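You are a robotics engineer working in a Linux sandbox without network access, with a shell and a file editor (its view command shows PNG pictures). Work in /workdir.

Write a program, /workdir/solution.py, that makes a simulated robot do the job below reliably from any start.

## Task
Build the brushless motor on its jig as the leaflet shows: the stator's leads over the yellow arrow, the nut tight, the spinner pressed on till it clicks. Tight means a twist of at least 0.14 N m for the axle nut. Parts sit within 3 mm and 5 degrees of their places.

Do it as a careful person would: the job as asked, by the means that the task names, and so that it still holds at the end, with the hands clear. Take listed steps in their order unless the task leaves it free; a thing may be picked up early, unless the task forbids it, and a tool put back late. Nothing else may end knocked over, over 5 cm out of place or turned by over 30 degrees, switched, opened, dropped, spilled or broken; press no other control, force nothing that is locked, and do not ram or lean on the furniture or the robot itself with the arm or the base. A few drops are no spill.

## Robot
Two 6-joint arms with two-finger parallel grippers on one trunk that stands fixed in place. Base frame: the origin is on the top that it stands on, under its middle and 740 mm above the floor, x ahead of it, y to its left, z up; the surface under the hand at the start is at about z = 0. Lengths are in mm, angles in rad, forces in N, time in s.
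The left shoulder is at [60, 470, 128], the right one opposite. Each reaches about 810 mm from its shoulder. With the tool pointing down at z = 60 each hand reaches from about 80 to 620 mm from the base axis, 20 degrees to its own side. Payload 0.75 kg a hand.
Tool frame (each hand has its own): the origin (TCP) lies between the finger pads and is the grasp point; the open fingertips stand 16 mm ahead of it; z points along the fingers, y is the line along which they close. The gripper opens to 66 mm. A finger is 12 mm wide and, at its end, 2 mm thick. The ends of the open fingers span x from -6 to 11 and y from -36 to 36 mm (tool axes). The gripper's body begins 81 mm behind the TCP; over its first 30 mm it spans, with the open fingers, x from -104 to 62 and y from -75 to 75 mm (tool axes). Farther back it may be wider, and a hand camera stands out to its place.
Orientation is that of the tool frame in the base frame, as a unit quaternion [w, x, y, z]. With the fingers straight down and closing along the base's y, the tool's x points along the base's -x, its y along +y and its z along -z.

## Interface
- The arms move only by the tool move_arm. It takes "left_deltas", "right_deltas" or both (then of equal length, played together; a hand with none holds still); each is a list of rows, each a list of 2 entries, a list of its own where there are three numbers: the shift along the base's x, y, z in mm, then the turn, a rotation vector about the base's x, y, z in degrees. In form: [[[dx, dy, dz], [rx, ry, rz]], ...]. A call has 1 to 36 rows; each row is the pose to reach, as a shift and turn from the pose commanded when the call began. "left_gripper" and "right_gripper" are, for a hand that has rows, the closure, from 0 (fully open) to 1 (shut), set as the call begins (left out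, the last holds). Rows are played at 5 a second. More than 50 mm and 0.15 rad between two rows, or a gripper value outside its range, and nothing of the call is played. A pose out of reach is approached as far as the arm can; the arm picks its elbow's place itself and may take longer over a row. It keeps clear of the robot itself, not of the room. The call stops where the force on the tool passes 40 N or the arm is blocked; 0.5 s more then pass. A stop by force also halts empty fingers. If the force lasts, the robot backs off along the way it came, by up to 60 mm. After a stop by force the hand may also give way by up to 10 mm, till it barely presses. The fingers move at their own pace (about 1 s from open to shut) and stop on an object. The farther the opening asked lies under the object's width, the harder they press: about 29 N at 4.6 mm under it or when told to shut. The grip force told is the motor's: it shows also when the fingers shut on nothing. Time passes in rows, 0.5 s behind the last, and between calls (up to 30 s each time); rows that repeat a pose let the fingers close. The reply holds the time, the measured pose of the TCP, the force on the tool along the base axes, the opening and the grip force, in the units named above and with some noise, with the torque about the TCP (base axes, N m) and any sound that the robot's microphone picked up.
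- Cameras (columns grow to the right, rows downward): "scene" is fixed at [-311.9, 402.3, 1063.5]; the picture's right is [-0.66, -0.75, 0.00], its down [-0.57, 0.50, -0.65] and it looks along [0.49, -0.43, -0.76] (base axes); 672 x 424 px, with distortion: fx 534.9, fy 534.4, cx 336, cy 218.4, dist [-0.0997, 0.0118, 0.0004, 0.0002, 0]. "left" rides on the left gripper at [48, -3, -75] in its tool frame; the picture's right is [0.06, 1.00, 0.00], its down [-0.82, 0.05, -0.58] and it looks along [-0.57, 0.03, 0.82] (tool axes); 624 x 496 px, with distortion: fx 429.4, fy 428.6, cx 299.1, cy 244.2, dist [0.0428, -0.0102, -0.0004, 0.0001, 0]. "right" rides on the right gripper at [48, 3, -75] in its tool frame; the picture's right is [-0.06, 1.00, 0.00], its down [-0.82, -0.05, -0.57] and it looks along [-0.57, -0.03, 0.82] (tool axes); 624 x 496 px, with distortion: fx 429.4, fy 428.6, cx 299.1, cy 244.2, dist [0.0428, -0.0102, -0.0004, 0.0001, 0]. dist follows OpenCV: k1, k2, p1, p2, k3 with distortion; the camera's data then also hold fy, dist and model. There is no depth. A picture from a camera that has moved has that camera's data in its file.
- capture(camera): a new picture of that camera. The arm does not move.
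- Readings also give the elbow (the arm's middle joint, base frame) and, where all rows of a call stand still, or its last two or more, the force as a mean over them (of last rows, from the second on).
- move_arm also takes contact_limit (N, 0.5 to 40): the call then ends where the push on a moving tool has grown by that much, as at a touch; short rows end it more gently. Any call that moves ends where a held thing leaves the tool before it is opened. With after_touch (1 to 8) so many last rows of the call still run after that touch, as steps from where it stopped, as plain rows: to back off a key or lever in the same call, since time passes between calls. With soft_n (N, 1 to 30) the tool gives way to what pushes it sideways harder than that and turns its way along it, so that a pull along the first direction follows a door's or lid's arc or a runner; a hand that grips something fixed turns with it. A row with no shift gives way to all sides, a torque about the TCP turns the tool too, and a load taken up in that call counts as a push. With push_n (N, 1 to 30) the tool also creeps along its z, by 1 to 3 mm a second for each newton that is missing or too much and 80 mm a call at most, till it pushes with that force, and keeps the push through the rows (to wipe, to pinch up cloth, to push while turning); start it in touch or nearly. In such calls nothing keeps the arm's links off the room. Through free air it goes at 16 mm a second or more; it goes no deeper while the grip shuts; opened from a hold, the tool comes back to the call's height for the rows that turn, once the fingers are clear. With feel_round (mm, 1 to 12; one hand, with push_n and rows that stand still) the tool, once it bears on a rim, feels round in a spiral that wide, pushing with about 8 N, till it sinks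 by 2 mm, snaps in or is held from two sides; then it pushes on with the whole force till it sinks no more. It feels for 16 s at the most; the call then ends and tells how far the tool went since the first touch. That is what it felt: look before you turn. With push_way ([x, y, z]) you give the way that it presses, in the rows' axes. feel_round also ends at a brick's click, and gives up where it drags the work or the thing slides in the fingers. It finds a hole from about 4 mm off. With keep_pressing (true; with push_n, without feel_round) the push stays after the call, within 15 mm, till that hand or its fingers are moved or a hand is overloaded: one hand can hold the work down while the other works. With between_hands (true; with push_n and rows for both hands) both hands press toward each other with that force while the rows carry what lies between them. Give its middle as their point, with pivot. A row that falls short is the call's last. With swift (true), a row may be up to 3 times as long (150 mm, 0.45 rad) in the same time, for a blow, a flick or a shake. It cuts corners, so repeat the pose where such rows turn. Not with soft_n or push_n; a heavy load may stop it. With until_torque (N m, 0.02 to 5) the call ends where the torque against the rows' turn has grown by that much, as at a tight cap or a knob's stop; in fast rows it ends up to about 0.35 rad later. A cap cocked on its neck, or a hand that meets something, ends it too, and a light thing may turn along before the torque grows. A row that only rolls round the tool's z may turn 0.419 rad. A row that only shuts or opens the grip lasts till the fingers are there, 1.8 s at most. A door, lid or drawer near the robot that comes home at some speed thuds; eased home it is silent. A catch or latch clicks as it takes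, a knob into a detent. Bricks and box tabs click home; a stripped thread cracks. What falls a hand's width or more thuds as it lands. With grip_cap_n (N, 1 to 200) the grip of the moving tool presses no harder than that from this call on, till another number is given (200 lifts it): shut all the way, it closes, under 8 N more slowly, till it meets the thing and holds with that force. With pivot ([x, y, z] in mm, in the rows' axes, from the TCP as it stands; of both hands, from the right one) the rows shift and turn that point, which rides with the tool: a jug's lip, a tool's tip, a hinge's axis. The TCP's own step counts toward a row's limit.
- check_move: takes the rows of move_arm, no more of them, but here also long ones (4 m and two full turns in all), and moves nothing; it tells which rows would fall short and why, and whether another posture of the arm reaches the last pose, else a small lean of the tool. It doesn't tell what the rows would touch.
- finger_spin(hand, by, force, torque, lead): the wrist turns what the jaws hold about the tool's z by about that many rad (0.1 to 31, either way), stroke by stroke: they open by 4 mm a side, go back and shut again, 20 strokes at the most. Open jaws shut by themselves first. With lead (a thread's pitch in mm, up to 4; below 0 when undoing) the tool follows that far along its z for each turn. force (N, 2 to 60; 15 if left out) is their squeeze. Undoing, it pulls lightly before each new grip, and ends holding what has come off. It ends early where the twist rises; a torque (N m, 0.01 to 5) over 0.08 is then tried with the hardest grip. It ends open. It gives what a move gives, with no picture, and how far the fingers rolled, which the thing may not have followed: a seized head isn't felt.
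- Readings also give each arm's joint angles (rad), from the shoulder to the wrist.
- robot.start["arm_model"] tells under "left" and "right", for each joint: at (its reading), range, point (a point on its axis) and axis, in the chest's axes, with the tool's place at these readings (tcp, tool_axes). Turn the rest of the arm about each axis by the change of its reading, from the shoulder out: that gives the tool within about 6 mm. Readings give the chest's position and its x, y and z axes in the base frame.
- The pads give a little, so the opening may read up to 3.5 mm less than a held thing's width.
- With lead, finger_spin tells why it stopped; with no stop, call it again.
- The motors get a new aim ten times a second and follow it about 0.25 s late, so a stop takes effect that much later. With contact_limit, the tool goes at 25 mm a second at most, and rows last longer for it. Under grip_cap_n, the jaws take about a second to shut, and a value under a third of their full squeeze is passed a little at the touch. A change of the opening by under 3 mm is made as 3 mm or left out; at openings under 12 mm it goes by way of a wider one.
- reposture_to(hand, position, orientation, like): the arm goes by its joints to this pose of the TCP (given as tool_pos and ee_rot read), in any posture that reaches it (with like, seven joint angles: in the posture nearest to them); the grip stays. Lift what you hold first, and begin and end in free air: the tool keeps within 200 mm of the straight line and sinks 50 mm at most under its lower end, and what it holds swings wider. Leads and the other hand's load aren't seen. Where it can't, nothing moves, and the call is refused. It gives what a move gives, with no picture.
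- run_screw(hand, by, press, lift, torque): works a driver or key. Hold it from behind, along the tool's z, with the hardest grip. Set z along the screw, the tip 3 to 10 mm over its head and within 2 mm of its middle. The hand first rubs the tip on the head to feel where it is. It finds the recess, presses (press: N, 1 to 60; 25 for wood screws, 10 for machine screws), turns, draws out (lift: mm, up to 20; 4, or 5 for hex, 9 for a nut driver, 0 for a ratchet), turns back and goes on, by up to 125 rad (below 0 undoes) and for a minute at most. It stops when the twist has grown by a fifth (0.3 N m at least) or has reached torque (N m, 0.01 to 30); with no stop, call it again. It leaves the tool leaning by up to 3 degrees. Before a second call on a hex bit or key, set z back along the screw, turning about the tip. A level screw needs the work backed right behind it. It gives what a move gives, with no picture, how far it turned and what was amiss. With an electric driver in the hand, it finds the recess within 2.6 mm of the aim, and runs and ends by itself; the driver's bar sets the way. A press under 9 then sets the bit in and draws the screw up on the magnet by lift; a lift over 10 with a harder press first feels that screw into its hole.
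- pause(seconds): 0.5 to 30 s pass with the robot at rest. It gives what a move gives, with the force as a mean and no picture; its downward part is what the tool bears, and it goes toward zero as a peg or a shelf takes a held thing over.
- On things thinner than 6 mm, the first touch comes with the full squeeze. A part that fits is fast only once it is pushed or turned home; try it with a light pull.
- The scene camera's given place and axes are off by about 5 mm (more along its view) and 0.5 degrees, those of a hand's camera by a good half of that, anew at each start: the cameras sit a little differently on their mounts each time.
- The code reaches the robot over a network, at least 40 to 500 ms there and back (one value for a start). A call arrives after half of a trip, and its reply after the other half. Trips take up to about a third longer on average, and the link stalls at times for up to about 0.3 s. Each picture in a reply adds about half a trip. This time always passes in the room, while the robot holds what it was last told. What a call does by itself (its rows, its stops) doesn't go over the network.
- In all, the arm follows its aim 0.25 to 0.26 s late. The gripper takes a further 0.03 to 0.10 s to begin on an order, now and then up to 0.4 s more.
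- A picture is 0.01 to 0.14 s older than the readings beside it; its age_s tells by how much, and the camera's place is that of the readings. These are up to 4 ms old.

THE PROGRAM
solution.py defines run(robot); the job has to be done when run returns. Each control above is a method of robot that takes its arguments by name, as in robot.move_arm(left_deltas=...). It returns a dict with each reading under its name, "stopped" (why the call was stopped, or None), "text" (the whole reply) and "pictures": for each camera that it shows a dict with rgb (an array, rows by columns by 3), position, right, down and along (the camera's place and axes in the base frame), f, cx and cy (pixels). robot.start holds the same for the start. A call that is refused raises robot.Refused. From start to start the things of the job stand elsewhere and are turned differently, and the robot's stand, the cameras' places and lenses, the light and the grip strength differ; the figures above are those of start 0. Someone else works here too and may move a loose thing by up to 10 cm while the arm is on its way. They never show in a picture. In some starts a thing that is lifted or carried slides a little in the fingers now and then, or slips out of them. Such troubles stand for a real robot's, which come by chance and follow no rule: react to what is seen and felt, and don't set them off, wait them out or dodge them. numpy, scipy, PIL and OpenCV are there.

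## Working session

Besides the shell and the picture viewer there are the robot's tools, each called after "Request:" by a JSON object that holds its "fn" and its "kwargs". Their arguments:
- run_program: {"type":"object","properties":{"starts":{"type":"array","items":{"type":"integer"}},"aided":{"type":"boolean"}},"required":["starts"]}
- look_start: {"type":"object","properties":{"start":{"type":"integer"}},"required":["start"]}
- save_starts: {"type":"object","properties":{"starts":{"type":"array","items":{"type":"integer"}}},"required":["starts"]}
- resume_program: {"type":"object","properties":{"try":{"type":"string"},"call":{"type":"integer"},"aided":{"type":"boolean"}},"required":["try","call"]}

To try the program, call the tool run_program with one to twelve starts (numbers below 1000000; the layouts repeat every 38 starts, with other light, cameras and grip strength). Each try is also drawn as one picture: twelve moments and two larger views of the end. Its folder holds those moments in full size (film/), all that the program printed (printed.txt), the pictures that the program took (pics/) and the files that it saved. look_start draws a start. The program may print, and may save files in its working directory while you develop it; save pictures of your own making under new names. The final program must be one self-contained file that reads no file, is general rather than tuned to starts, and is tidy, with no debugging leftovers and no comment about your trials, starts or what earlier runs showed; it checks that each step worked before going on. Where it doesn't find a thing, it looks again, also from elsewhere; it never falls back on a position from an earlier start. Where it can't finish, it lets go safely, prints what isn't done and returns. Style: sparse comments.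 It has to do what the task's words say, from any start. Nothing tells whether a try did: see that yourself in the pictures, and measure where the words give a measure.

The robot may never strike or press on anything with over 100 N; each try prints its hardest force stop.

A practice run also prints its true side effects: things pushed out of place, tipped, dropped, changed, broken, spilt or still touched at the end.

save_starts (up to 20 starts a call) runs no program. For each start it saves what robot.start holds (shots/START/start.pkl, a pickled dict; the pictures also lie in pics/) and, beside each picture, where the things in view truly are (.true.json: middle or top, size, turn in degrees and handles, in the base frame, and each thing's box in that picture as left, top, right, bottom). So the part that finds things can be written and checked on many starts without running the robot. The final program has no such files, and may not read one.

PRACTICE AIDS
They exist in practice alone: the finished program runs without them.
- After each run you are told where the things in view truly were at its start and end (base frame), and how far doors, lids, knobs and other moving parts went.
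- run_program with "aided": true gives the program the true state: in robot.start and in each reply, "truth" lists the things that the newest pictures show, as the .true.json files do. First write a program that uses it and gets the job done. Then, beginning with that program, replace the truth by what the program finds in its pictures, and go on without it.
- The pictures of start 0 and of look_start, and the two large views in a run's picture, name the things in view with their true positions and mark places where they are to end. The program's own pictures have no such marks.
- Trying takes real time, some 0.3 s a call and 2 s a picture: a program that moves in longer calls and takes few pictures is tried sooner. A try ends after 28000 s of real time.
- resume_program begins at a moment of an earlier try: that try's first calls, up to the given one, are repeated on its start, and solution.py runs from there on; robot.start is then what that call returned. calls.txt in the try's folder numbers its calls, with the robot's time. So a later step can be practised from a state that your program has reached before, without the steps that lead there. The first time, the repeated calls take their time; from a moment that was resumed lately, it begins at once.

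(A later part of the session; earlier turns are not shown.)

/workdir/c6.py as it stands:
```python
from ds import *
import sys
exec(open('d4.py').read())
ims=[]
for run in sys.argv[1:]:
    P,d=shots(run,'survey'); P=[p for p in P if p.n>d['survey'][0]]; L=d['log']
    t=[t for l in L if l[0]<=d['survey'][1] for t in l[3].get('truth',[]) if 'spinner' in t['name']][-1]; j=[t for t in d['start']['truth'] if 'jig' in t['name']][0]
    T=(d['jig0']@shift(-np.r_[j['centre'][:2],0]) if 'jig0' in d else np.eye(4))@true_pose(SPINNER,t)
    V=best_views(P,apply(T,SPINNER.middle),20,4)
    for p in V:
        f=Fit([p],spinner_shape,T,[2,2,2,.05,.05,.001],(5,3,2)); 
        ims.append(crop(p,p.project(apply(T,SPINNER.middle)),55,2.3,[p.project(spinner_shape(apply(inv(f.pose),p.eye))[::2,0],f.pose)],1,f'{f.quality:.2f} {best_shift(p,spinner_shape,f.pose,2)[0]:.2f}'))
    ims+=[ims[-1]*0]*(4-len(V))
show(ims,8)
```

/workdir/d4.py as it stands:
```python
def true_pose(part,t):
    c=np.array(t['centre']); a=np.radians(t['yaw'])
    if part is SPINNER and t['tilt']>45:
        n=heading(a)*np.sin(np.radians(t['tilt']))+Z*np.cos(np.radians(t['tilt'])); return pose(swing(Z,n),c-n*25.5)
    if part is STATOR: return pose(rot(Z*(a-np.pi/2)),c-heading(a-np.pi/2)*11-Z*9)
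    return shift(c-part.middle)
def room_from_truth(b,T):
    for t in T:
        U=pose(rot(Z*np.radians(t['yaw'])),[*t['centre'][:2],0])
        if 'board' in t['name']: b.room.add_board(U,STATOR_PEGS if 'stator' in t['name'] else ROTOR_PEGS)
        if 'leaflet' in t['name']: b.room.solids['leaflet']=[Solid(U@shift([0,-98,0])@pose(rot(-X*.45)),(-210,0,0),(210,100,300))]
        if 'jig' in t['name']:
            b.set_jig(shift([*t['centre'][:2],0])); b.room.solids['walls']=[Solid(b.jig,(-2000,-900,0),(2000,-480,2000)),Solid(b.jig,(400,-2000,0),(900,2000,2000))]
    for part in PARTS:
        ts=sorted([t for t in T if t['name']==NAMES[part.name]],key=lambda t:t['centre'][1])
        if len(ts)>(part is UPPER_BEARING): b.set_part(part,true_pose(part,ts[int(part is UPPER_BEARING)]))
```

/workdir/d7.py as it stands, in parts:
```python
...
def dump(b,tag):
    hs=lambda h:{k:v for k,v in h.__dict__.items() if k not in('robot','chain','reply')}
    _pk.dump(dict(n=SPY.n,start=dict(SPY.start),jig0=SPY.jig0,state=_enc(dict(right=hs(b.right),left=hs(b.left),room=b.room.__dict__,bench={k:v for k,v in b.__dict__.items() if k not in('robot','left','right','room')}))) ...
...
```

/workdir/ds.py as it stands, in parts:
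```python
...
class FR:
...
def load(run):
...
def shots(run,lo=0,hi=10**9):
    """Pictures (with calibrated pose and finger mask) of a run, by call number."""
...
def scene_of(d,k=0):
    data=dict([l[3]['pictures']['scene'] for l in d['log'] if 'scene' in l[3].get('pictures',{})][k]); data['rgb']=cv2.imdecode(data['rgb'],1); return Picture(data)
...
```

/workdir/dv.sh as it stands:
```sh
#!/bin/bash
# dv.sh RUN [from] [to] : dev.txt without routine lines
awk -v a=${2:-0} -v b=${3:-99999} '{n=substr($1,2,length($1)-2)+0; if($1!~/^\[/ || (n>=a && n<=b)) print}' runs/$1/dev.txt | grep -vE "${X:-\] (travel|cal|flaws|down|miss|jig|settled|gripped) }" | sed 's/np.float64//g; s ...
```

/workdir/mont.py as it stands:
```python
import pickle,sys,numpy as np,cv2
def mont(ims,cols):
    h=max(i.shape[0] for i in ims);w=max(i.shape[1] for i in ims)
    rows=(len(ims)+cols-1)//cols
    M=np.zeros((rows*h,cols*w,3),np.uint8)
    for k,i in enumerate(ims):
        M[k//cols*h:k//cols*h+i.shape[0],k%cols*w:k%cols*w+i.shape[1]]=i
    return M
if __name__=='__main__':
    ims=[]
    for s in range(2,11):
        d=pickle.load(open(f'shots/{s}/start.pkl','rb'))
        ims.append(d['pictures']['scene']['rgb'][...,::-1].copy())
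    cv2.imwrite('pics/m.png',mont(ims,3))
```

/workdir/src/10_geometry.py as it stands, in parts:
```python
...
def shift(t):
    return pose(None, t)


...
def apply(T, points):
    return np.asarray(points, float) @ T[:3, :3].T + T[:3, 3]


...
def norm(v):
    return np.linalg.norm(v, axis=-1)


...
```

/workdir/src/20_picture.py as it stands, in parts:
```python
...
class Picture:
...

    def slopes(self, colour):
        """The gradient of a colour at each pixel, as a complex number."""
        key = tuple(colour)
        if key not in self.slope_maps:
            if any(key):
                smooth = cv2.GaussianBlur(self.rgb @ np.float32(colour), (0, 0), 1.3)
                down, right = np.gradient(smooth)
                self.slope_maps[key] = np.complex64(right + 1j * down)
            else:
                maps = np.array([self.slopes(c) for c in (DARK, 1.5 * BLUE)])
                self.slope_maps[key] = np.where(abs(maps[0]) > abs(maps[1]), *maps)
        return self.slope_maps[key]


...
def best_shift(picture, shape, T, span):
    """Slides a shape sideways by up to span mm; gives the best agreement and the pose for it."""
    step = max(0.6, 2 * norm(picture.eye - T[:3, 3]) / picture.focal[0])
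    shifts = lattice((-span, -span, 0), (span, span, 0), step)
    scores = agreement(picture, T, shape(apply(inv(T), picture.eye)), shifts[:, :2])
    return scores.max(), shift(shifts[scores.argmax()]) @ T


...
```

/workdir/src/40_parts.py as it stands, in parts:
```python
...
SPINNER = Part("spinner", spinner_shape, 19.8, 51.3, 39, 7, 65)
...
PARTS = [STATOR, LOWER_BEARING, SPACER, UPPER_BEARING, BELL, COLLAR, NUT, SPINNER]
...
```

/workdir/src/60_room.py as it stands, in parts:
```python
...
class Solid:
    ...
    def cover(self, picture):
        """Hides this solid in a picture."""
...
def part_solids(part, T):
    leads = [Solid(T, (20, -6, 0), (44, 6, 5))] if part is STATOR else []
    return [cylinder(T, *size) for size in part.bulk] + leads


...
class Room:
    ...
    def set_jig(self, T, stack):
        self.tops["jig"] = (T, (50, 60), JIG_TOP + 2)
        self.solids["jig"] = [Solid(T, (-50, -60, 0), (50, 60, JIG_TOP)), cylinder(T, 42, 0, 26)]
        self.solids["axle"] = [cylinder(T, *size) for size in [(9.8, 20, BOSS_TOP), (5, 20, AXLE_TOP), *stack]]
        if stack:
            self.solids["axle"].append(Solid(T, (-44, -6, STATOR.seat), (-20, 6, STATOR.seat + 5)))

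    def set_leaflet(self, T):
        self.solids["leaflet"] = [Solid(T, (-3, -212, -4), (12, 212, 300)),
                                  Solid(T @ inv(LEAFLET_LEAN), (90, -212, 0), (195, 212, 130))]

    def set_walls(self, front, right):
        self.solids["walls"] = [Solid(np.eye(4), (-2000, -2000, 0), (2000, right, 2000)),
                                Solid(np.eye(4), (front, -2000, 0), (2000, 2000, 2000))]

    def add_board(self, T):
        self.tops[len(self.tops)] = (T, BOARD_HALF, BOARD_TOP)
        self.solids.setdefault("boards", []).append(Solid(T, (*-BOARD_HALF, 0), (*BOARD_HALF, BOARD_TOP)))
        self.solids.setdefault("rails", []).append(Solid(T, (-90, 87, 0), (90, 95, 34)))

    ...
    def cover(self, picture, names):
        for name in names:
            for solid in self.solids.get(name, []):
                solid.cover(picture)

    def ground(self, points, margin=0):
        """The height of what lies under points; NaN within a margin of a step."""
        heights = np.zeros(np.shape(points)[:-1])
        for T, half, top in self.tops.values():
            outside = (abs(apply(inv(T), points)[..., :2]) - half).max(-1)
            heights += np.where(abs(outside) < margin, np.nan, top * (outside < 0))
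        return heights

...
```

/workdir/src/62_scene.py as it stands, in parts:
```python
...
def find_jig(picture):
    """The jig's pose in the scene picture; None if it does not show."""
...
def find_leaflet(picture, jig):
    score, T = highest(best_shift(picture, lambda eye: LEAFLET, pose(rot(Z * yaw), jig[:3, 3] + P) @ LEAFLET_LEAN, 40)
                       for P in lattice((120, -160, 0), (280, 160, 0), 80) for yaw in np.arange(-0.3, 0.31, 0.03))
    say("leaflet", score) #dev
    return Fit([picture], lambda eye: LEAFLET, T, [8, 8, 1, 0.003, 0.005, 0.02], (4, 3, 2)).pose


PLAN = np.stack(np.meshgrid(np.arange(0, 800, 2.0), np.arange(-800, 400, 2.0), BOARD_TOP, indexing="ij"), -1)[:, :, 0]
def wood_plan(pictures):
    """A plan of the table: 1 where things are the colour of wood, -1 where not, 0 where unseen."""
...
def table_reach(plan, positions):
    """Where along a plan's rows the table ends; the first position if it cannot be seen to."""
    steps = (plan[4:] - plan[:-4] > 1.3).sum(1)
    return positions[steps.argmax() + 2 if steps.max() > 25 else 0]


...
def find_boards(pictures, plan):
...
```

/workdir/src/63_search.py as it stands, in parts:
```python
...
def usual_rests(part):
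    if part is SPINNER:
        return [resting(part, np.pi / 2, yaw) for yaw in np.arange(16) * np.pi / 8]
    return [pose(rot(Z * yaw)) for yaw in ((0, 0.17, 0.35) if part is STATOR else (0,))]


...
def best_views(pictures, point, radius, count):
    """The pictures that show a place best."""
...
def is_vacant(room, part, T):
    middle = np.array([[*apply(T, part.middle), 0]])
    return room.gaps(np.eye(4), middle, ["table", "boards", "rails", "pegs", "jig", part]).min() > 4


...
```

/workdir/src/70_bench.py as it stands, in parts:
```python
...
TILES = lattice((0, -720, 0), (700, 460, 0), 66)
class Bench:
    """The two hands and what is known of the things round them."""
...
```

```bash
cd /workdir; python3 - <<'E'
import pickle,numpy as np
np.set_printoptions(suppress=True,precision=1,linewidth=200)
d=pickle.load(open('/workdir/runs/018_start42/log.pkl','rb'))
print(d['start']['arm_model']['right']['range'])
for l in d['log']:
    if l[0]==125: print(l[3]['right_joint angles'])
    if l[0] in (127,): print(np.array(l[2]['right_deltas']).reshape(-1,6))
E
grep -n "" runs/018_start42/dev.txt | sed -n '/\[173\]/,/\[191\]/p' | cut -c1-200 | head -20
```

```text
[[-3.05433, 3.05433], [-1.81514, 1.22173], [0.0, 0.0], [0.03491, 3.10669], [-3.05433, 3.05433], [-1.8326, 2.19911], [-3.05433, 3.05433]]
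[1.229, 0.962, 0.0, 0.716, 0.101, 1.075, 2.873]
[[  -3.8  -13.6  -13.2   -3.6    1.2   -0.3]
 [  -8.   -26.1   32.3   -3.6    1.2   -0.2]
 [ -10.5  -33.6   54.5   -3.7    1.2   -0.2]
 [ -13.3  -41.9   76.3   -3.7    1.2   -0.2]
 [  -9.7  -48.4   74.8   -5.3   -1.3    4.7]
 [  -2.6  -61.6   72.    -8.5   -5.7   14.7]
 [   0.8  -68.3   70.7  -10.1   -7.7   19.8]
 [   7.3  -81.9   68.4  -13.2  -11.4   30. ]
 [  10.5  -88.8   67.4  -14.8  -13.    35.2]
 [  16.6 -102.8   65.6  -17.7  -15.8   45.8]
 [  22.3 -117.    64.2  -20.4  -18.1   56.5]
 [  25.1 -124.2   63.7  -21.6  -19.1   61.9]
 [  30.3 -138.6   62.8  -23.9  -20.6   72.8]
 [  32.7 -145.9   62.5  -24.8  -21.1   78.4]
 [  37.4 -160.6   62.2  -26.3  -21.7   89.5]
 [  39.6 -168.    62.2  -26.9  -21.8   95.1]
 [  43.7 -182.8   62.4  -27.6  -21.7  106.4]
 [  45.6 -190.3   62.7  -27.7  -21.4  112. ]
 [  49.1 -205.2   63.4  -27.2  -20.4  123.4]
 [  50.7 -212.7   64.   -26.7  -19.7  129. ]
 [  53.6 -227.6   65.3  -24.8  -18.   140.3]
 [  56.1 -242.5   67.   -22.   -15.9  151.5]
 [  57.2 -250.    67.9  -20.1  -14.6  157. ]
 [  59.2 -264.8   70.1  -15.3  -11.9  167.9]
 [  60.  -272.2   71.4  -12.4  -10.4  173.1]
 [  61.3 -286.9   74.1    5.2    6.9 -176.2]
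 [  61.9 -294.2   75.5    1.2    5.  -171.6]
 [  62.3 -301.5   77.1   -2.8    3.3 -166.9]
 [  62.5 -301.3   62.2   -2.8    3.3 -167. ]
 [  62.3 -301.6  -27.1   -2.7    3.2 -167.2]]
104:[173] locate stator 88 1.0 [ 0.3  0.9 -0.1 -0.0  0.5 -0.3] truth [-3.1 -1.7 -1. ] T1/0
105:[173] grasps [(0.1, 1, 61), (0.1, 1, 61), (0.2, 7, 61), (0.2, 7, 61), (0.2, 8, 61), (0.2, 8, 61), (0.6, 14, 61), (0.6, 16, 61), (0.7, 16, 61), (0.7, 14, 61), (1.6, 1, 61), (1.6, 16, 61)]
106:[176] travel right [ 479.3 -540.2   57.7] 3 True [ 4.1 -1.3  2.6] None
107:[177] take stator 89 1.0 [-1.4 -1.4 -0.6 -0.1  0.3  0.4] truth [-1.2 -1.7 -1.6] T1/0
108:[179] take stator 92 1.0 [ 0.6  0.3  0.6 -0.1 -0.1 -0.1] truth [-1.9 -1.5 -1. ] T1/0
109:[188] settled True [ 0.4 -0.4  0.6 -0.0  0.2  0.1] [-2.7  0.8  0.2]
110:[189] gripped 45.4 32.8 [-1.0  0.1  0.4 -0.2 -0.3  0.1] [-2.0  1.0  0.3]
111:[191] hold stator 45.4 87 1.0 [ 0.0  0.1  0.4  0.1 -0.2 -0.2] truth [-2.2 -1.9 -0.6] T1/0
```

```bash
cd /workdir; ls runs/018_start42 runs/018_start69; grep -E "wrench|stroke|nut grip|TROUBLE|inspect nut" runs/018_start69/dev.txt | cut -c1-210 | head -40; grep -h wrench runs/01[2-7]*/dev.txt | cut -c1-200 | head -20
```

```text
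runs/018_start42:
calls.txt
dev.txt
film
film.png
log.pkl
pics
printed.txt
solution.py
state_collar.pkl
state_lower bearing.pkl
state_nut.pkl
state_rotor bell.pkl
state_spacer.pkl
state_spinner.pkl
state_stator.pkl
state_upper bearing.pkl

runs/018_start69:
calls.txt
dev.txt
film
film.png
log.pkl
pics
printed.txt
solution.py
state_collar.pkl
state_lower bearing.pkl
state_nut.pkl
state_rotor bell.pkl
state_spacer.pkl
state_spinner.pkl
state_stator.pkl
state_upper bearing.pkl
[408] stroke True 0.01 1.74 84.66 0.04 [-4.1 -3.4 13.0] 24.0 None [ -0.4   0.4 104.0]
[413] nut grip 24.3 14.6 [ 0.6 -0.4 -0.5 -0.2  0.1 -0.1] [5.3 7.1 0.1]
[415] stroke True -2.71 2.71 83.58 0.01 [ 2.7  2.7 -1.5] 23.5 None [ -0.6   1.8 104.9]
[421] nut grip 24.3 16.1 [ 0.0 -0.4 -0.0 -0.7 -0.2  0.5] [-4.1 -5.2 -0.8]
[423] stroke True -2.71 2.71 82.5 -0.02 [-1.6 -1.5  2.0] 24.3 None [ -1.3   0.0 101.1]
[429] nut grip 23.5 14.5 [-0.5 -0.5  0.4 -0.1  0.6  0.5] [ 7.6  7.6 -0.7]
[431] stroke True -2.71 2.72 81.42 0.06 [ 2.9  2.4 -2.3] 23.5 None [ -1.0  -0.1 100.5]
[438] nut grip 24.3 15.2 [-0.8 -0.6  0.8 -0.3  0.6 -0.0] [0.6 1.5 1.2]
[440] stroke True -2.72 2.71 80.34 0.06 [-2.4 -2.4  0.2] 24.3 None [-1.2 -0.4 99.0]
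[445] nut grip 24.0 14.7 [-0.4 -0.4 -0.5 -0.6  0.5 -0.6] [0.6 0.0 2.9]
[447] stroke True -2.72 2.68 79.27 0.29 [ 1.6  1.0 -0.1] 23.5 None [-0.9  0.7 99.0]
[455] nut grip 24.3 15.9 [ 0.6 -0.4 -0.6 -0.4  0.8  0.1] [-3.0 -4.0 -0.8]
[456] stroke False -2.71 -2.37 79.2 -0.1 [0.2 1.1 1.1] 23.5 stopped in row 4 (right hand): the torque grew by the amount asked; the commanded pose is now the measured one [ 0.6  0.2 98.8]
[465] nut grip 24.0 32.7 [-0.2 -0.4  0.2 -0.7 -0.6  0.2] [-5.5 -6.8  0.4]
[487] wrench 0.04 [  0.0   0.0   3.0  14.0  14.0  11.0  10.0  13.0   9.0   5.0  -3.0 -12.0  -2.0  -3.0   0.0   2.0  -1.0  -9.0   6.0   9.0   3.0   9.0   3.0  15.0] 23.0
[488] stroke False -2.44 -1.16 78.94 -0.06 [-1.0 -1.6  0.5] 0.0 stopped in row 10 (right hand): the held thing left the tool; the commanded pose is now the measured one [ 12.0 -14.7  97.5]
[494] nut grip 0.0 23.8 [ 7.6 -1.4 -8.9  1.3  1.0 -0.0] [13.3 11.6 -0.1]
[494] TROUBLE the nut has come off the axle
[503] inspect nut 71 0.79 [-0.6 -0.5  1.7  0.3  0.0 -0.0] truth [-0.2 -1.   1.2] T0/0
[513] nut grip 24.3 15.2 [ 0.2 -0.2 -0.3  0.3 -0.1  0.1] [4.3 3.4 1.7]
[514] stroke False -2.69 -2.39 79.61 -0.14 [-0.7  0.4 -0.1] 23.5 stopped in row 4 (right hand): the torque grew by the amount asked; the commanded pose is now the measured one [-0.3  0.1 97.9]
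[522] nut grip 24.0 32.8 [ 0.7 -0.3 -1.1  0.4  0.1 -0.1] [-2.1 -4.4  0.6]
[544] wrench 0.03 [ 0.0  0.0  5.0 14.0 15.0 16.0 13.0 14.0 11.0 15.0 13.0  5.0 -4.0 -4.0 -4.0 -4.0 -2.0  3.0 -4.0  0.0  7.0 10.0 10.0 14.0] 23.0
[545] stroke False -2.45 -1.84 79.49 -0.01 [4.6 1.3 1.3] 0.0 stopped in row 7 (right hand): the torque grew by the amount asked; the commanded pose is now the measured one [ 14.7  -8.3 100.3]
[558] nut grip 24.0 33.0 [-0.3 -0.3 -0.1 -0.0  0.2 -0.2] [2.0 3.9 0.5]
[580] wrench 0.03 [  0.0   0.0  10.0  12.0  23.0  13.0  17.0  16.0  14.0  14.0  12.0   2.0   0.0   2.0  -2.0   4.0   4.0 -10.0  -2.0  -4.0  -6.0   3.0   1.0  11.0] 23.2
[581] stroke False -2.42 -2.35 79.47 -0.07 [-1.9 -2.2  0.0] 23.2 stopped in row 3 (right hand): the torque grew by the amount asked; the commanded pose is now the measured one [-0.8  0.0 98.7]
[594] nut grip 24.0 33.1 [-1.5 -0.4 -0.5 -0.1 -0.2 -0.1] [-2.1 -2.6 -0.5]
[616] wrench 0.03 [ 0.0  0.0  1.0 12.0 19.0 17.0 17.0 19.0 10.0 21.0 12.0 10.0  4.0 -1.0 13.0  5.0  6.0 -5.0 -1.0 -1.0 -2.0 -8.0 -5.0 -7.0] 23.2
[625] inspect nut 73 0.81 [-0.5 -0.5  1.7  0.2  0.0  0.0] truth [0.6 0.2 1.2] T0/0
[1057] TROUBLE the spinner cannot be lined up with the axle
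[1062] TROUBLE there is no way to take the spinner down
[1067] TROUBLE there is no way to take the spinner down
[1072] TROUBLE there is no way to take the spinner down
[1077] TROUBLE there is no way to take the spinner down
[1082] TROUBLE there is no way to take the spinner down
[1087] TROUBLE there is no way to take the spinner down
[1092] TROUBLE there is no way to take the spinner down
[1097] TROUBLE there is no way to take the spinner down
[1102] TROUBLE there is no way to take the spinner down
```

```bash
cd /workdir; X='\] (cal|flaws|settled|gripped|find|travel) ' W=175 ./dv.sh 018_start69 880 1060 | head -90
```

```text
[893] found spinner 0.49 [-2.5 -2.  -1.1] T99/91
[896] locate spinner 68 0.89 [ 0.0  1.2  2.6  6.0 -2.3  0.0] truth [-2.1  0.7  0.3] T92/91
[896] grasps [(5.7, 40, 54), (6.0, 32, 54), (6.6, 25, 54), (6.7, 34, 54), (6.8, 32, 54), (7.3, 28, 54), (7.3, 28, 54), (7.6, 17, 54), (8.1, 25, 54), (8.3, 21, 54), (8.4, 28, 5
[900] take spinner 37 0.57 [ 2.0  0.5  0.4  2.4 -2.3 -0.5] truth [-1.   0.7  0.4] T89/91
[902] take spinner 53 0.8 [0.1 0.1 0.5 1.2 0.0 0.2] truth [-0.6  1.1  0.8] T88/91
[907] hold spinner 36.5 45 0.9 [ 0.9 -0.6 -0.5 -1.7 -0.8 -0.3] truth [-0.3  0.1  1.7] T89/90
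[910] hold spinner 36.5 46 0.96 [-0.2 -0.4  0.1 -2.2  1.3 -0.0] truth [-0.7 -0.7 -0. ] T6/8
[910] jig 2 0.5 [-13.1  25.6  -0.3  -0.0   0.0  -8.5]
[910] miss [  5.9 -14.1  -1.5  -5.5   2.4  -3.2]
[917] hold spinner 36.5 46 0.96 [ 0.0 -0.0 -0.0  0.5 -0.2  8.6] truth [-0.3 -0.3  0.1] T0/2
[917] jig 0 0.0 [0.0 0.0 0.0 0.0 0.0 0.0]
[917] miss [-0.3 -0.0 -1.6  0.1 -0.3  8.5]
[922] hold spinner 36.5 42 0.86 [-0.3 -0.2  0.0 -0.3  0.4  8.6] truth [-0.4 -0.   0.4] T0/2
[922] jig 0 0.0 [0.0 0.0 0.0 0.0 0.0 0.0]
[922] miss [-0.6  0.2  0.8 -0.0  0.3  8.6]
[937] hold spinner 36.5 47 0.96 [-0.0 -0.1 -0.0 -0.1 -0.0  0.0] truth [ 0.4 -0.6  1.2] T1/3
[937] jig 0 0.0 [0.0 0.0 0.0 0.0 0.0 0.0]
[937] miss [ 7.4 -8.1 -0.4 -1.4 -0.5  1.4]
[947] hold spinner 36.5 45 0.92 [ 0.1  0.0  0.0  0.1 -0.1 -0.0] truth [ 0.8 -0.6  1.8] T0/2
[947] jig 0 0.0 [0.0 0.0 0.0 0.0 0.0 0.0]
[947] miss [-0.3 -0.3  0.2  0.0 -0.0  1.2]
[947] down 24.17 False [-0.3 -0.3 31.2  0.0 -0.0  1.2] [ 0.7 -0.1 -2.8] 36.5 None
[948] hold spinner 36.5 45 0.92 [ 0.1  0.1  0.0  0.1 -0.1 -0.0] truth [ 0.9 -0.6  1.8] T0/2
[948] jig 0 0.0 [0.0 0.0 0.0 0.0 0.0 0.0]
[948] miss [-0.1 -0.3 -4.0  0.1 -0.1  1.2]
[963] hold spinner 36.5 42 0.86 [ 0.1  0.0  0.0  0.0 -0.1  0.0] truth [ 0.6 -1.2  1.5] T1/2
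[963] jig 0 0.0 [0.0 0.0 0.0 0.0 0.0 0.0]
[963] miss [-0.2  0.2  0.6  0.3 -0.5  0.2]
[964] down 32.81 True [ 3.3  2.7 35.9  0.7 -0.1 -0.1] [-4.6 -5.9 -0.1] 36.5 None
[965] down 29.81 True [ 0.8 -0.0 29.6 -0.1 -0.6 -0.1] [1.0 1.7 1.3] 36.5 None
[966] down 26.81 True [-0.1 -0.3 27.4 -0.1  0.2 -0.0] [0.0 0.1 2.6] 36.5 None
[966] down 23.81 False [-0.1 -0.3 27.4 -0.1  0.2 -0.0] [0.0 0.1 2.6] 36.5 None
[967] hold spinner 36.5 45 0.92 [-0.2 -0.1 -0.0 -0.1  0.2 -0.0] truth [ 1.  -0.5  1.9] T0/2
[967] jig 0 0.0 [0.0 0.0 0.0 0.0 0.0 0.0]
[967] miss [-0.3 -0.4 -4.2 -0.2  0.4 -0.2]
[974] hold spinner 36.5 43 0.86 [ 0.1  0.1  0.0  0.0 -0.2  8.6] truth [ 1.  -1.2  1.9] T0/2
[974] jig 0 0.0 [0.0 0.0 0.0 0.0 0.0 0.0]
[974] miss [-0.1  0.2 -0.1  0.3 -0.0  8.8]
[989] hold spinner 36.5 47 0.96 [-0.2 -0.1 -0.0 -0.1  0.3 -8.6] truth [ 1.3 -1.2  1.9] T1/3
[989] jig 0 0.0 [0.0 0.0 0.0 0.0 0.0 0.0]
[989] miss [-0.1 -2.0 -0.2 -0.1  0.8 -0.8]
[993] hold spinner 36.5 47 0.96 [ 0.1  0.1  0.0  0.1 -0.1  0.0] truth [ 1.3 -1.2  1.8] T1/2
[993] jig 0 0.0 [0.0 0.0 0.0 0.0 0.0 0.0]
[993] miss [-0.1  0.2 -0.3  0.4  0.6 -0.4]
[993] down 28.14 False [-0.1  0.2 31.1  0.4  0.6 -0.4] [-1.7 -2.5 -1.4] 36.5 None
[994] hold spinner 36.5 44 0.9 [-0.2 -0.2 -0.0 -0.2  0.3 -0.0] truth [ 0.6 -0.9  1.5] T1/2
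[994] jig 0 0.0 [0.0 0.0 0.0 0.0 0.0 0.0]
[994] miss [-0.7  0.4 -4.3 -0.1  0.6 -0.0]
[998] hold spinner 36.5 46 0.92 [ 0.3  0.2  0.0  0.2 -0.4  8.6] truth [ 1.  -1.1  1.5] T0/2
[998] jig 0 0.0 [0.0 0.0 0.0 0.0 0.0 0.0]
[998] miss [ 0.0  0.3 -0.3  0.2 -0.3  9.0]
[1013] hold spinner 36.5 45 0.92 [ 0.0 -0.0  0.0 -0.0 -0.1 -8.6] truth [ 1.1 -1.3  1.1] T1/2
[1013] jig 0 0.0 [0.0 0.0 0.0 0.0 0.0 0.0]
[1013] miss [ 4.2 -4.5  0.3 -0.7 -0.6 -0.9]
[1028] hold spinner 36.5 45 0.9 [-0.2 -0.1 -0.0 -0.1  0.2  8.6] truth [ 0.2 -0.8  1.9] T1/3
[1028] jig 0 0.0 [0.0 0.0 0.0 0.0 0.0 0.0]
[1028] miss [ 1.8 -0.6  1.1 -0.1  0.8  9.1]
[1043] hold spinner 36.5 45 0.9 [ 0.1  0.1  0.0  0.2 -0.1  0.0] truth [ 1.9 -1.6  2.3] T2/5
[1043] jig 0 0.0 [0.0 0.0 0.0 0.0 0.0 0.0]
[1043] miss [  3.9 -10.3  -4.5  -1.7   1.8   6.7]
[1057] TROUBLE the spinner cannot be lined up with the axle
```

```bash
cd /workdir; python3 - <<'E'
import pickle,numpy as np
np.set_printoptions(suppress=True,precision=2,linewidth=200)
for run,rg in (('018_start69',list(range(909,938))+[946,966]),('018_start42',[622,637,655,664])):
    d=pickle.load(open(f'/workdir/runs/{run}/log.pkl','rb'))
    for l in d['log']:
        if l[0] in rg and l[1]=='move_arm': print(l[0],np.array(l[3]['right_joint angles'])[[0,1,3,4,5,6]],l[3]['right_tool_pos'],l[3]['right_wrist_force'], l[3]['right_elbow'])
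E
python3 fv.py 3 1 018_start69:910 018_start69:947 018_start42:656
```

```text
909 [ 0.7  -0.09  2.35  1.35  0.34 -1.71] [322.2, -162.2, 110.3] [0.4, -0.9, 6.4] [84.0, -449.0, 431.9]
911 [ 0.69 -0.07  2.39  1.68  0.39 -2.06] [321.0, -157.3, 106.7] [0.0, -0.4, 7.7] [91.0, -444.8, 431.1]
912 [ 0.69 -0.06  2.39  1.7   0.41 -2.09] [319.7, -155.9, 106.1] [-1.9, 0.3, 4.2] [92.1, -442.9, 431.0]
913 [ 0.71 -0.08  2.39  1.69  0.4  -2.08] [313.5, -151.5, 113.8] [8.0, 4.4, -1.5] [85.9, -447.1, 431.9]
914 [ 0.71 -0.06  2.39  1.72  0.41 -2.12] [313.5, -150.6, 106.3] [0.4, 1.6, 3.3] [92.0, -443.1, 431.0]
915 [ 0.71 -0.07  2.39  1.71  0.4  -2.08] [313.1, -151.3, 110.0] [4.4, 2.8, -4.1] [89.1, -445.0, 432.0]
916 [ 0.71 -0.06  2.39  1.71  0.41 -2.1 ] [312.3, -150.3, 107.8] [-2.4, -0.3, 1.8] [90.9, -443.9, 431.1]
918 [ 0.8  -0.1   2.42  1.97  0.22 -2.21] [312.3, -153.0, 106.8] [6.9, 5.5, -1.9] [81.0, -448.1, 431.9]
919 [ 0.8  -0.1   2.42  2.    0.24 -2.24] [311.0, -150.9, 108.6] [2.3, 2.6, -0.6] [80.9, -448.8, 432.1]
920 [ 0.8  -0.1   2.42  2.02  0.24 -2.26] [312.1, -150.7, 109.6] [1.6, 2.6, -0.8] [80.9, -448.8, 432.1]
921 [ 0.8  -0.1   2.42  2.04  0.25 -2.27] [311.1, -149.2, 111.3] [2.6, 3.8, -0.1] [80.9, -448.8, 432.1]
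923 [ 0.8  -0.1   2.42  2.07  0.23 -2.29] [313.1, -152.0, 110.3] [6.0, 4.7, -3.5] [80.0, -449.1, 432.9]
924 [ 0.81 -0.1   2.43  2.1   0.22 -2.31] [313.3, -152.2, 110.0] [5.8, 3.3, -1.7] [80.0, -449.1, 432.9]
925 [ 0.81 -0.1   2.43  2.11  0.21 -2.32] [314.4, -153.4, 109.2] [6.1, 3.7, -2.8] [79.9, -450.1, 432.9]
926 [ 0.81 -0.1   2.43  2.14  0.19 -2.34] [314.5, -153.6, 109.4] [6.4, 4.1, -2.0] [78.8, -450.0, 432.9]
927 [ 0.81 -0.1   2.43  2.15  0.19 -2.35] [314.4, -153.9, 109.2] [5.4, 4.0, -1.7] [78.8, -450.0, 432.9]
928 [ 0.82 -0.11  2.43  2.18  0.18 -2.37] [314.6, -154.2, 109.6] [6.5, 5.0, -3.2] [78.0, -450.0, 432.9]
929 [ 0.82 -0.11  2.43  2.19  0.18 -2.39] [314.6, -154.6, 109.4] [6.4, 4.4, -1.2] [78.0, -450.0, 432.9]
930 [ 0.83 -0.11  2.43  2.27  0.17 -2.45] [314.6, -155.2, 108.9] [5.7, 3.4, -1.6] [78.0, -450.0, 432.9]
931 [ 0.83 -0.11  2.43  2.31  0.17 -2.48] [315.4, -155.4, 109.2] [3.8, 1.2, -3.3] [78.0, -450.0, 432.9]
932 [ 0.83 -0.11  2.43  2.31  0.17 -2.48] [315.4, -155.4, 109.2] [4.5, 1.8, -1.7] [78.0, -450.0, 432.9]
933 [ 0.84 -0.11  2.43  2.4   0.16 -2.55] [315.4, -154.6, 109.7] [1.4, 2.5, -2.0] [78.0, -450.0, 432.9]
934 [ 0.84 -0.11  2.43  2.44  0.16 -2.59] [316.5, -154.8, 110.3] [4.4, 1.6, -2.5] [78.0, -450.0, 432.9]
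935 [ 0.85 -0.11  2.43  2.56  0.15 -2.7 ] [316.6, -153.9, 111.2] [1.3, 2.4, -2.1] [78.0, -450.0, 432.9]
936 [ 0.85 -0.11  2.43  2.59  0.14 -2.73] [317.5, -155.3, 110.0] [3.2, 0.2, -3.6] [78.0, -450.0, 432.9]
946 [ 0.89 -0.11  2.44  2.74  0.15 -2.84] [308.8, -147.7, 110.2] [0.7, -0.1, -2.8] [77.1, -448.9, 433.0]
966 [ 0.9  -0.1   2.44  2.93  0.15 -3.  ] [307.8, -147.0, 106.7] [0.0, 0.1, 2.6] [79.0, -447.0, 431.9]
622 [ 0.68 -0.06  2.29  1.28  0.41 -1.62] [329.0, -152.4, 118.6] [-5.1, -5.3, -1.0] [91.1, -444.2, 431.1]
637 [ 0.69 -0.06  2.31  1.45  0.38 -1.78] [331.7, -150.5, 118.7] [2.2, 0.7, -1.0] [91.9, -444.1, 430.9]
655 [ 0.52  0.09  2.12  1.2   0.87 -1.96] [332.9, -150.1, 119.0] [-4.0, -2.5, 2.1] [136.1, -427.0, 421.2]
664 [ 0.52  0.17  2.16  1.29  0.84 -2.09] [332.6, -150.1, 86.5] [1.1, -0.7, 2.8] [153.9, -416.1, 414.0]
```

View /workdir/pics/m.png

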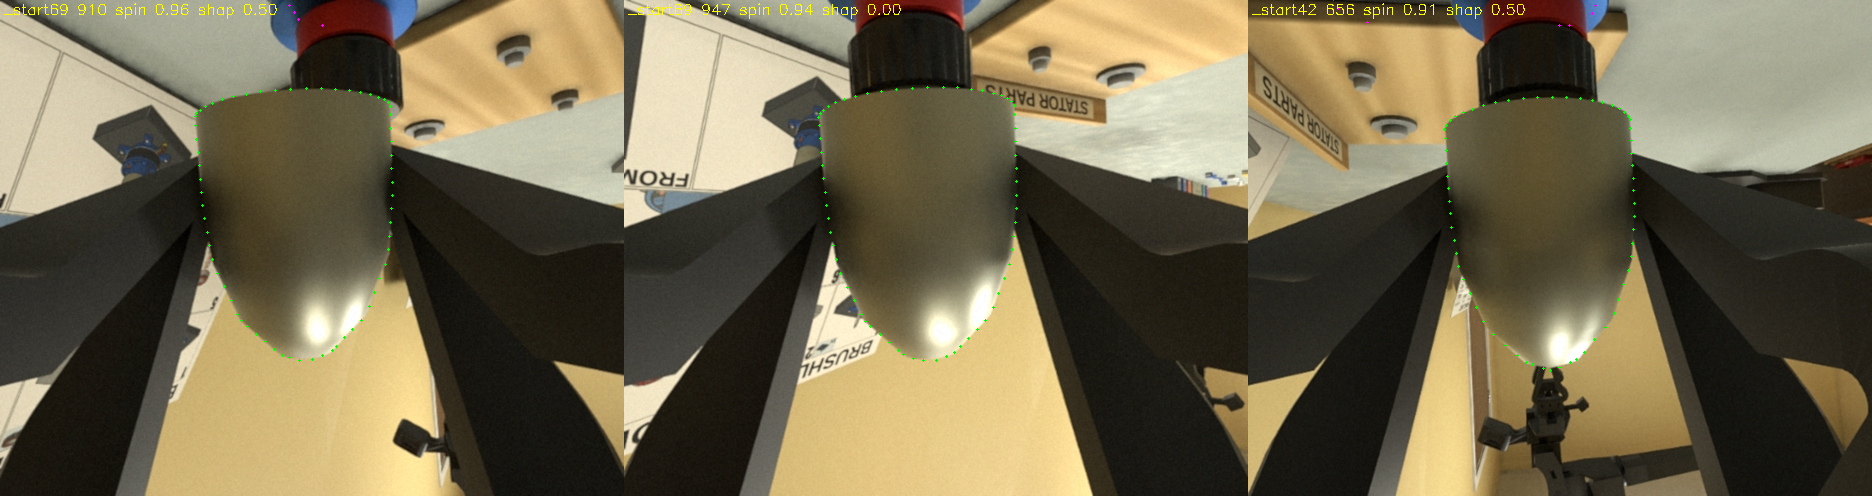

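```bash
cd /workdir; ls -d runs/01[2348]*; cat c3.py; python3 c6.py $(ls runs | grep -E '^01[234]' | head -10) 2>&1 | tail -3
```

```text
runs/012_start1
runs/012_start11
runs/012_start35
runs/012_start9
runs/013_start11
runs/013_start13
runs/013_start25
runs/013_start31
runs/014_start11
runs/014_start13
runs/014_start25
runs/014_start31
runs/018_start39
runs/018_start42
runs/018_start47
runs/018_start69
from ds import *
import sys,json,time
import ds; ds.say=lambda *a:0
exec(open('d4.py').read())
NAMES={'stator':'wound stator','lower bearing':'ball bearing','upper bearing':'ball bearing','spacer':'brass spacer','rotor bell':'rotor bell','collar':'axle collar','nut':'axle nut','spinner':'spinner cap'}
def prep(run):
    P,d=shots(run,'survey'); P=[p for p in P if p.n>d['survey'][0]]; tr={t['name']:t for t in d['things']}
    b=Bench(FR(d['start'])); sc=scene_of(d); J=find_jig(sc); L=find_leaflet(sc,J); j=np.array([*tr['motor jig']['centre'][:2],0])
    b.set_jig(shift(j)); b.set_leaflet(shift(j-J[:3,3])@L)
    for p in P: b.room.cover(p,['robot','jig','leaflet'])
    plan=wood_plan(P)
    for T in find_boards(P,plan): b.room.add_board(T,[])
    b.set_walls(table_reach(plan[305:],PLAN[305:,0,0]),table_reach(plan[:,95::-1].T,PLAN[0,95::-1,1]))
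    return P,d,b
if __name__=='__main__':
  for run in sys.argv[1:]:
    P,d,b=prep(run); print(run)
    tiles=lattice((60,-690,0),(660,330,0),66)
    for part in [STATOR,BELL,LOWER_BEARING,UPPER_BEARING,COLLAR,SPACER,SPINNER,NUT]:
        t0=time.time(); C=scan(P,b.room,part,usual_rests(part),tiles); t1=time.time()
        R=[confirm(P,b.room,part,T) for T in C]
        ts=[t for t in d['things'] if t['name']==NAMES[part.name]]
        def err(T): 
            c=apply(T,part.middle+(X*11 if part is STATOR else 0)); return min((c-t['centre'] for t in ts),key=norm)
        v,T=highest(R); b.set_part(part,T)
        print(' ',part.name,err(T).round(1),round(np.degrees(tilt(T))),ts[0]['tilt'],' '.join(f"{v:.2f}{'*' if norm(err(T))<18 else ''}" for v,T in R),f'{t1-t0:.1f} {time.time()-t1:.1f}')
```

View /workdir/pics/m.png

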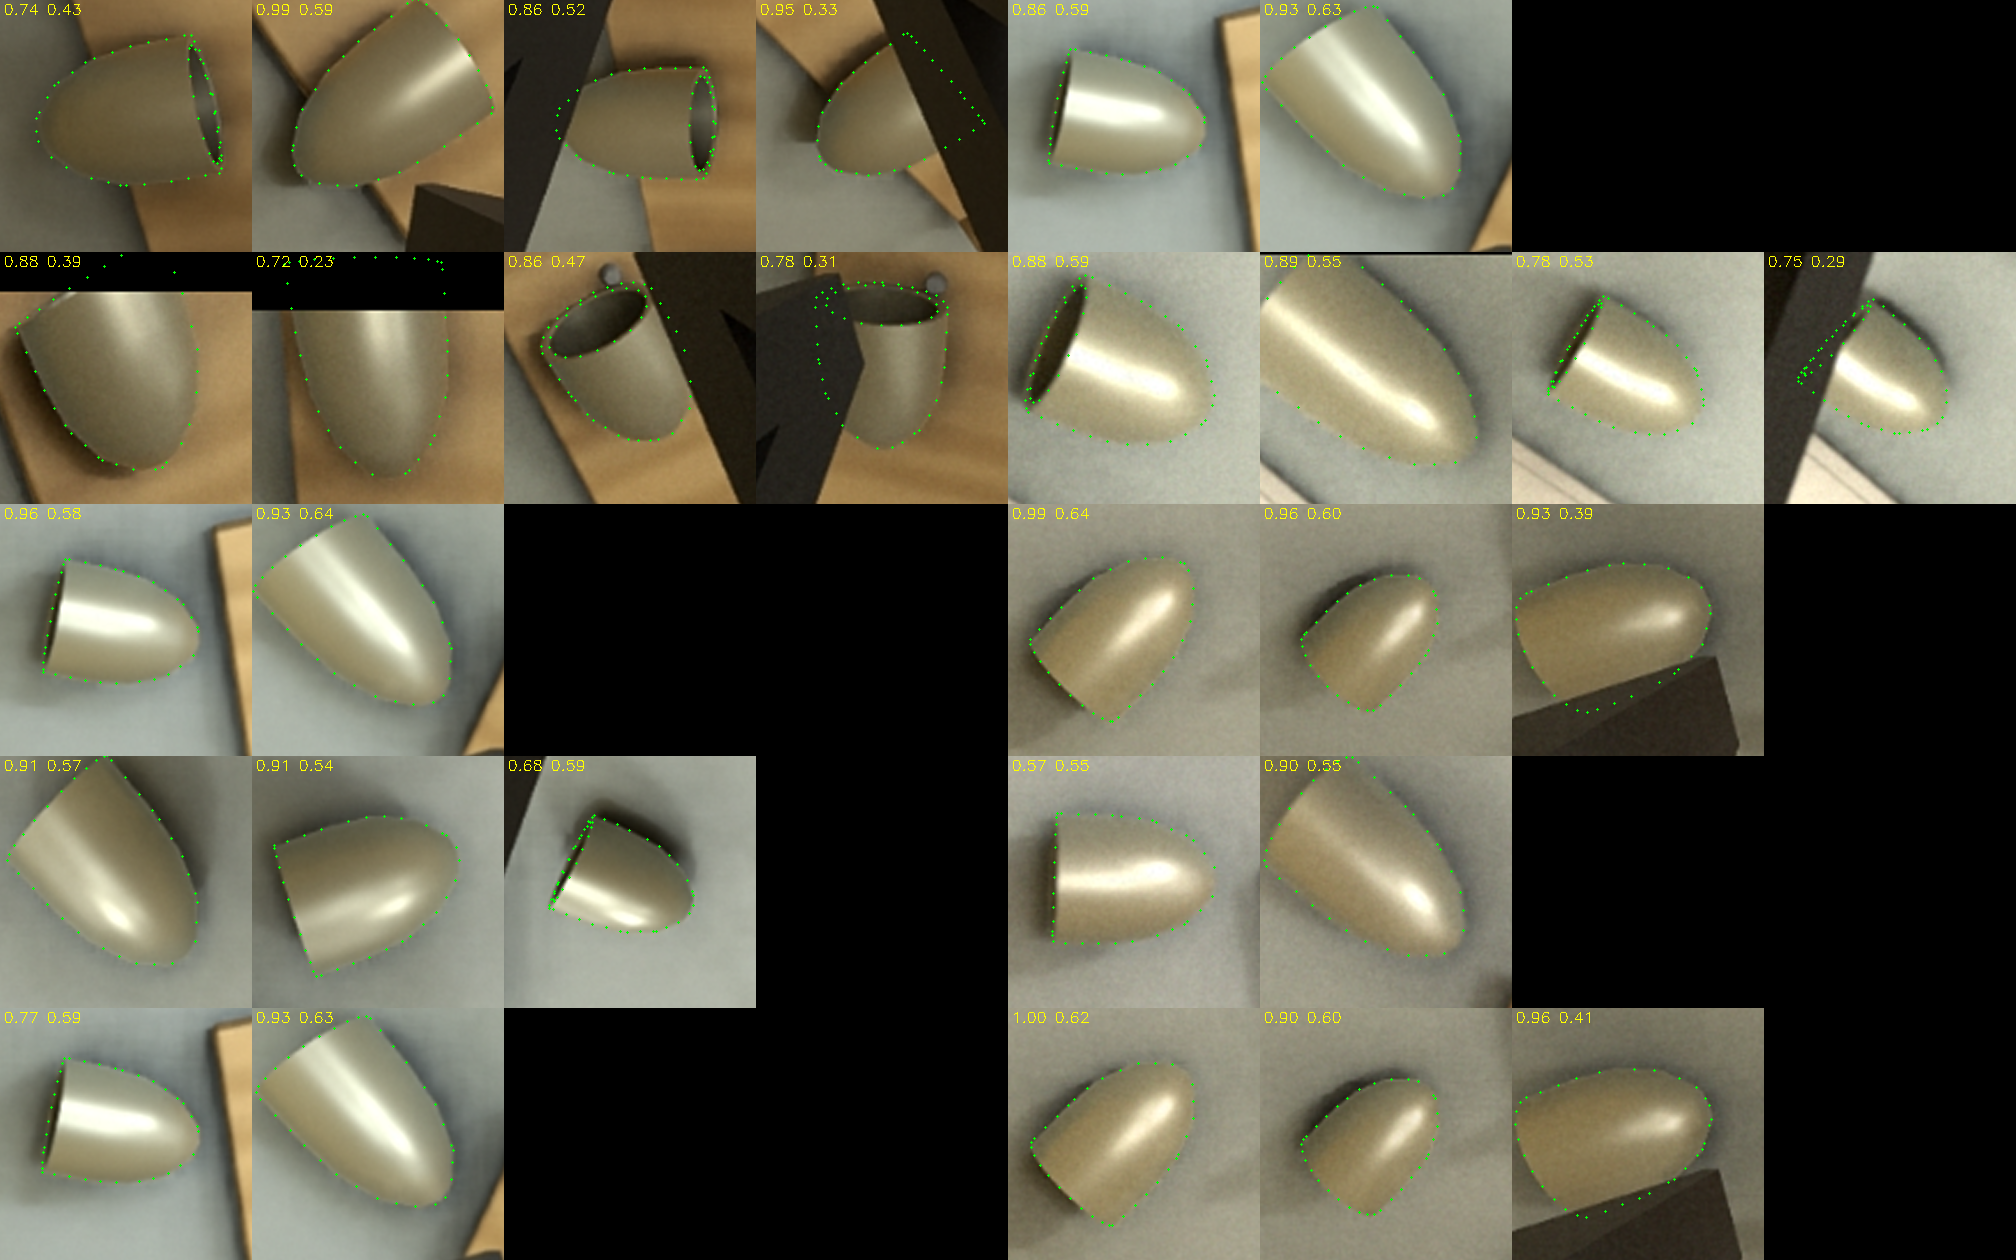

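```bash
cd /workdir; python3 - <<'E'
import re
s=open('src/20_picture.py').read()
s=s.replace('''    def slopes(self, colour):''','''    def reduced(self, factor):
        view = copy.copy(self)
        view.size, view.slope_maps = self.size // factor, {}
        width, height = view.size * factor
        view.rgb, view.free = (cv2.resize(image[:height, :width], view.size, interpolation=cv2.INTER_AREA)
                               for image in (self.rgb, self.free))
        view.focal, view.centre = self.focal / factor, (self.centre + 0.5) / factor - 0.5
        return view

    def slopes(self, colour):''')
open('src/20_picture.py','w').write(s)
E
cat > c7.py <<'E'
from ds import *
import sys,json,time,os
exec(open('d4.py').read())
NAMES={'stator':'wound stator','lower bearing':'ball bearing','upper bearing':'ball bearing','spacer':'brass spacer','rotor bell':'rotor bell','collar':'axle collar','nut':'axle nut','spinner':'spinner cap'}
def prep(run):
    """survey pictures, bench with fixtures, truth list in the program's frame"""
    P,d=shots(run,'survey'); P=[p for p in P if p.n>d['survey'][0]]
    if 'things' in d: things=d['things']
    else:
        seen={}
        for l in d['log']:
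            if l[0]<=d['survey'][1]:
                for t in l[3].get('truth',[]): seen[(t['name'],tuple(np.round(np.array(t['centre'])/25)) if 'bearing' in t['name'] else 0)]=t
        things=list(seen.values())
    j=np.array([*[t for t in things+d['start']['truth'] if t['name']=='motor jig'][0]['centre'][:2],0])
    J0=d.get('jig0',shift(j)); F=J0@shift(-j)
    b=Bench(FR(d['start'])); cache=f'runs/{run}/fix.pkl'
    if os.path.exists(cache): L,B,W=pickle.load(open(cache,'rb'))
    else:
        sc=scene_of(d); J=find_jig(sc); L=shift(J0[:3,3]-J[:3,3])@find_leaflet(sc,J); B=None
    b.set_jig(J0); b.room.set_leaflet(L)
    for p in P: b.room.cover(p,['robot','leaflet','axle'])
    if B is None:
        plan=wood_plan(P); B=find_boards(P,plan); W=table_reach(plan[305:],PLAN[305:,0,0]),table_reach(plan[:,95::-1].T,PLAN[0,95::-1,1]); pickle.dump((L,B,W),open(cache,'wb'))
    for T in B: b.room.add_board(T)
    b.room.set_walls(*W); b.boards=B
    def true(part): return [F@true_pose(part,t) for t in things if t['name']==NAMES[part.name]]
    return P,b,true
RUNS=[r for r in sorted(os.listdir('runs')) if r[:3] in('012','013','018') or r in('014_start25','014_start31')]
if __name__=='__main__':
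  part=SPINNER
  for run in RUNS:
    P,b,true=prep(run); c=apply(true(part)[0],part.middle); out=[]
    for q in PARTS[:-1]:
        for k,T in enumerate(true(q)): b.room.solids[q.name+str(k)]=part_solids(q,T)
    for k in (2,3,4):
        t0=time.time(); R=[p.reduced(k) for p in P]; found=[]
        for Q in TILES:
            Q=Q+Z*b.room.ground(Q)
            for p in best_views(R,Q,25,3): found+=[best_shift(p,part.shape,shift(Q)@T,36) for T in usual_rests(part)]
        ch=[]
        for s,T in sorted(found,key=lambda f:-f[0]):
            if all(norm(apply(T-S,part.middle))>18 for _,S in ch) and is_vacant(b.room,part,T): ch.append((s,T))
            if len(ch)==25: break
        good=[i for i,(s,T) in enumerate(ch) if norm(apply(T,part.middle)-c)<15]
        out.append(f"k{k}: rank {good[:1]} {ch[good[0]][0] if good else 0:.2f} top {ch[0][0]:.2f} {ch[1][0]:.2f} {time.time()-t0:.0f}s")
    print(run,' | '.join(out),flush=True)
E
timeout 570 python3 c7.py
```

```text
012_start1 k2: rank [1] 0.54 top 0.54 0.54 10s | k3: rank [8] 0.52 top 0.58 0.55 9s | k4: rank [] 0.00 top 0.63 0.62 9s
012_start11 k2: rank [1] 0.63 top 0.71 0.63 11s | k3: rank [1] 0.68 top 0.78 0.68 9s | k4: rank [1] 0.68 top 0.81 0.68 9s
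012_start35 k2: rank [15] 0.46 top 0.59 0.52 11s | k3: rank [] 0.00 top 0.61 0.55 9s | k4: rank [] 0.00 top 0.65 0.57 9s
012_start9 k2: rank [2] 0.60 top 0.64 0.61 10s | k3: rank [2] 0.66 top 0.70 0.67 9s | k4: rank [4] 0.65 top 0.76 0.69 9s
013_start11 k2: rank [1] 0.65 top 0.72 0.65 10s | k3: rank [1] 0.67 top 0.75 0.67 9s | k4: rank [1] 0.68 top 0.80 0.68 9s
013_start13 k2: rank [2] 0.59 top 0.62 0.60 11s | k3: rank [2] 0.59 top 0.69 0.63 10s | k4: rank [6] 0.57 top 0.69 0.64 9s
013_start25 k2: rank [5] 0.54 top 0.63 0.62 11s | k3: rank [4] 0.59 top 0.66 0.64 10s | k4: rank [6] 0.58 top 0.75 0.66 9s
013_start31 k2: rank [4] 0.57 top 0.61 0.60 11s | k3: rank [7] 0.56 top 0.64 0.64 10s | k4: rank [5] 0.59 top 0.68 0.67 9s
014_start25 k2: rank [6] 0.52 top 0.61 0.61 11s | k3: rank [5] 0.57 top 0.67 0.64 10s | k4: rank [5] 0.59 top 0.76 0.66 9s
014_start31 k2: rank [4] 0.58 top 0.61 0.59 12s | k3: rank [7] 0.57 top 0.64 0.63 10s | k4: rank [4] 0.59 top 0.68 0.66 9s
018_start39 k2: rank [12] 0.51 top 0.59 0.58 11s | k3: rank [14] 0.53 top 0.68 0.61 9s | k4: rank [20] 0.54 top 0.69 0.67 9s
018_start42 k2: rank [0] 0.59 top 0.59 0.59 11s | k3: rank [2] 0.58 top 0.63 0.58 10s | k4: rank [6] 0.56 top 0.66 0.63 9s
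018_start47 k2: rank [0] 0.63 top 0.63 0.63 11s | k3: rank [1] 0.68 top 0.70 0.68 9s | k4: rank [1] 0.66 top 0.77 0.66 8s
018_start69 k2: rank [6] 0.51 top 0.58 0.56 11s | k3: rank [15] 0.50 top 0.63 0.63 9s | k4: rank [9] 0.53 top 0.67 0.65 9s
```

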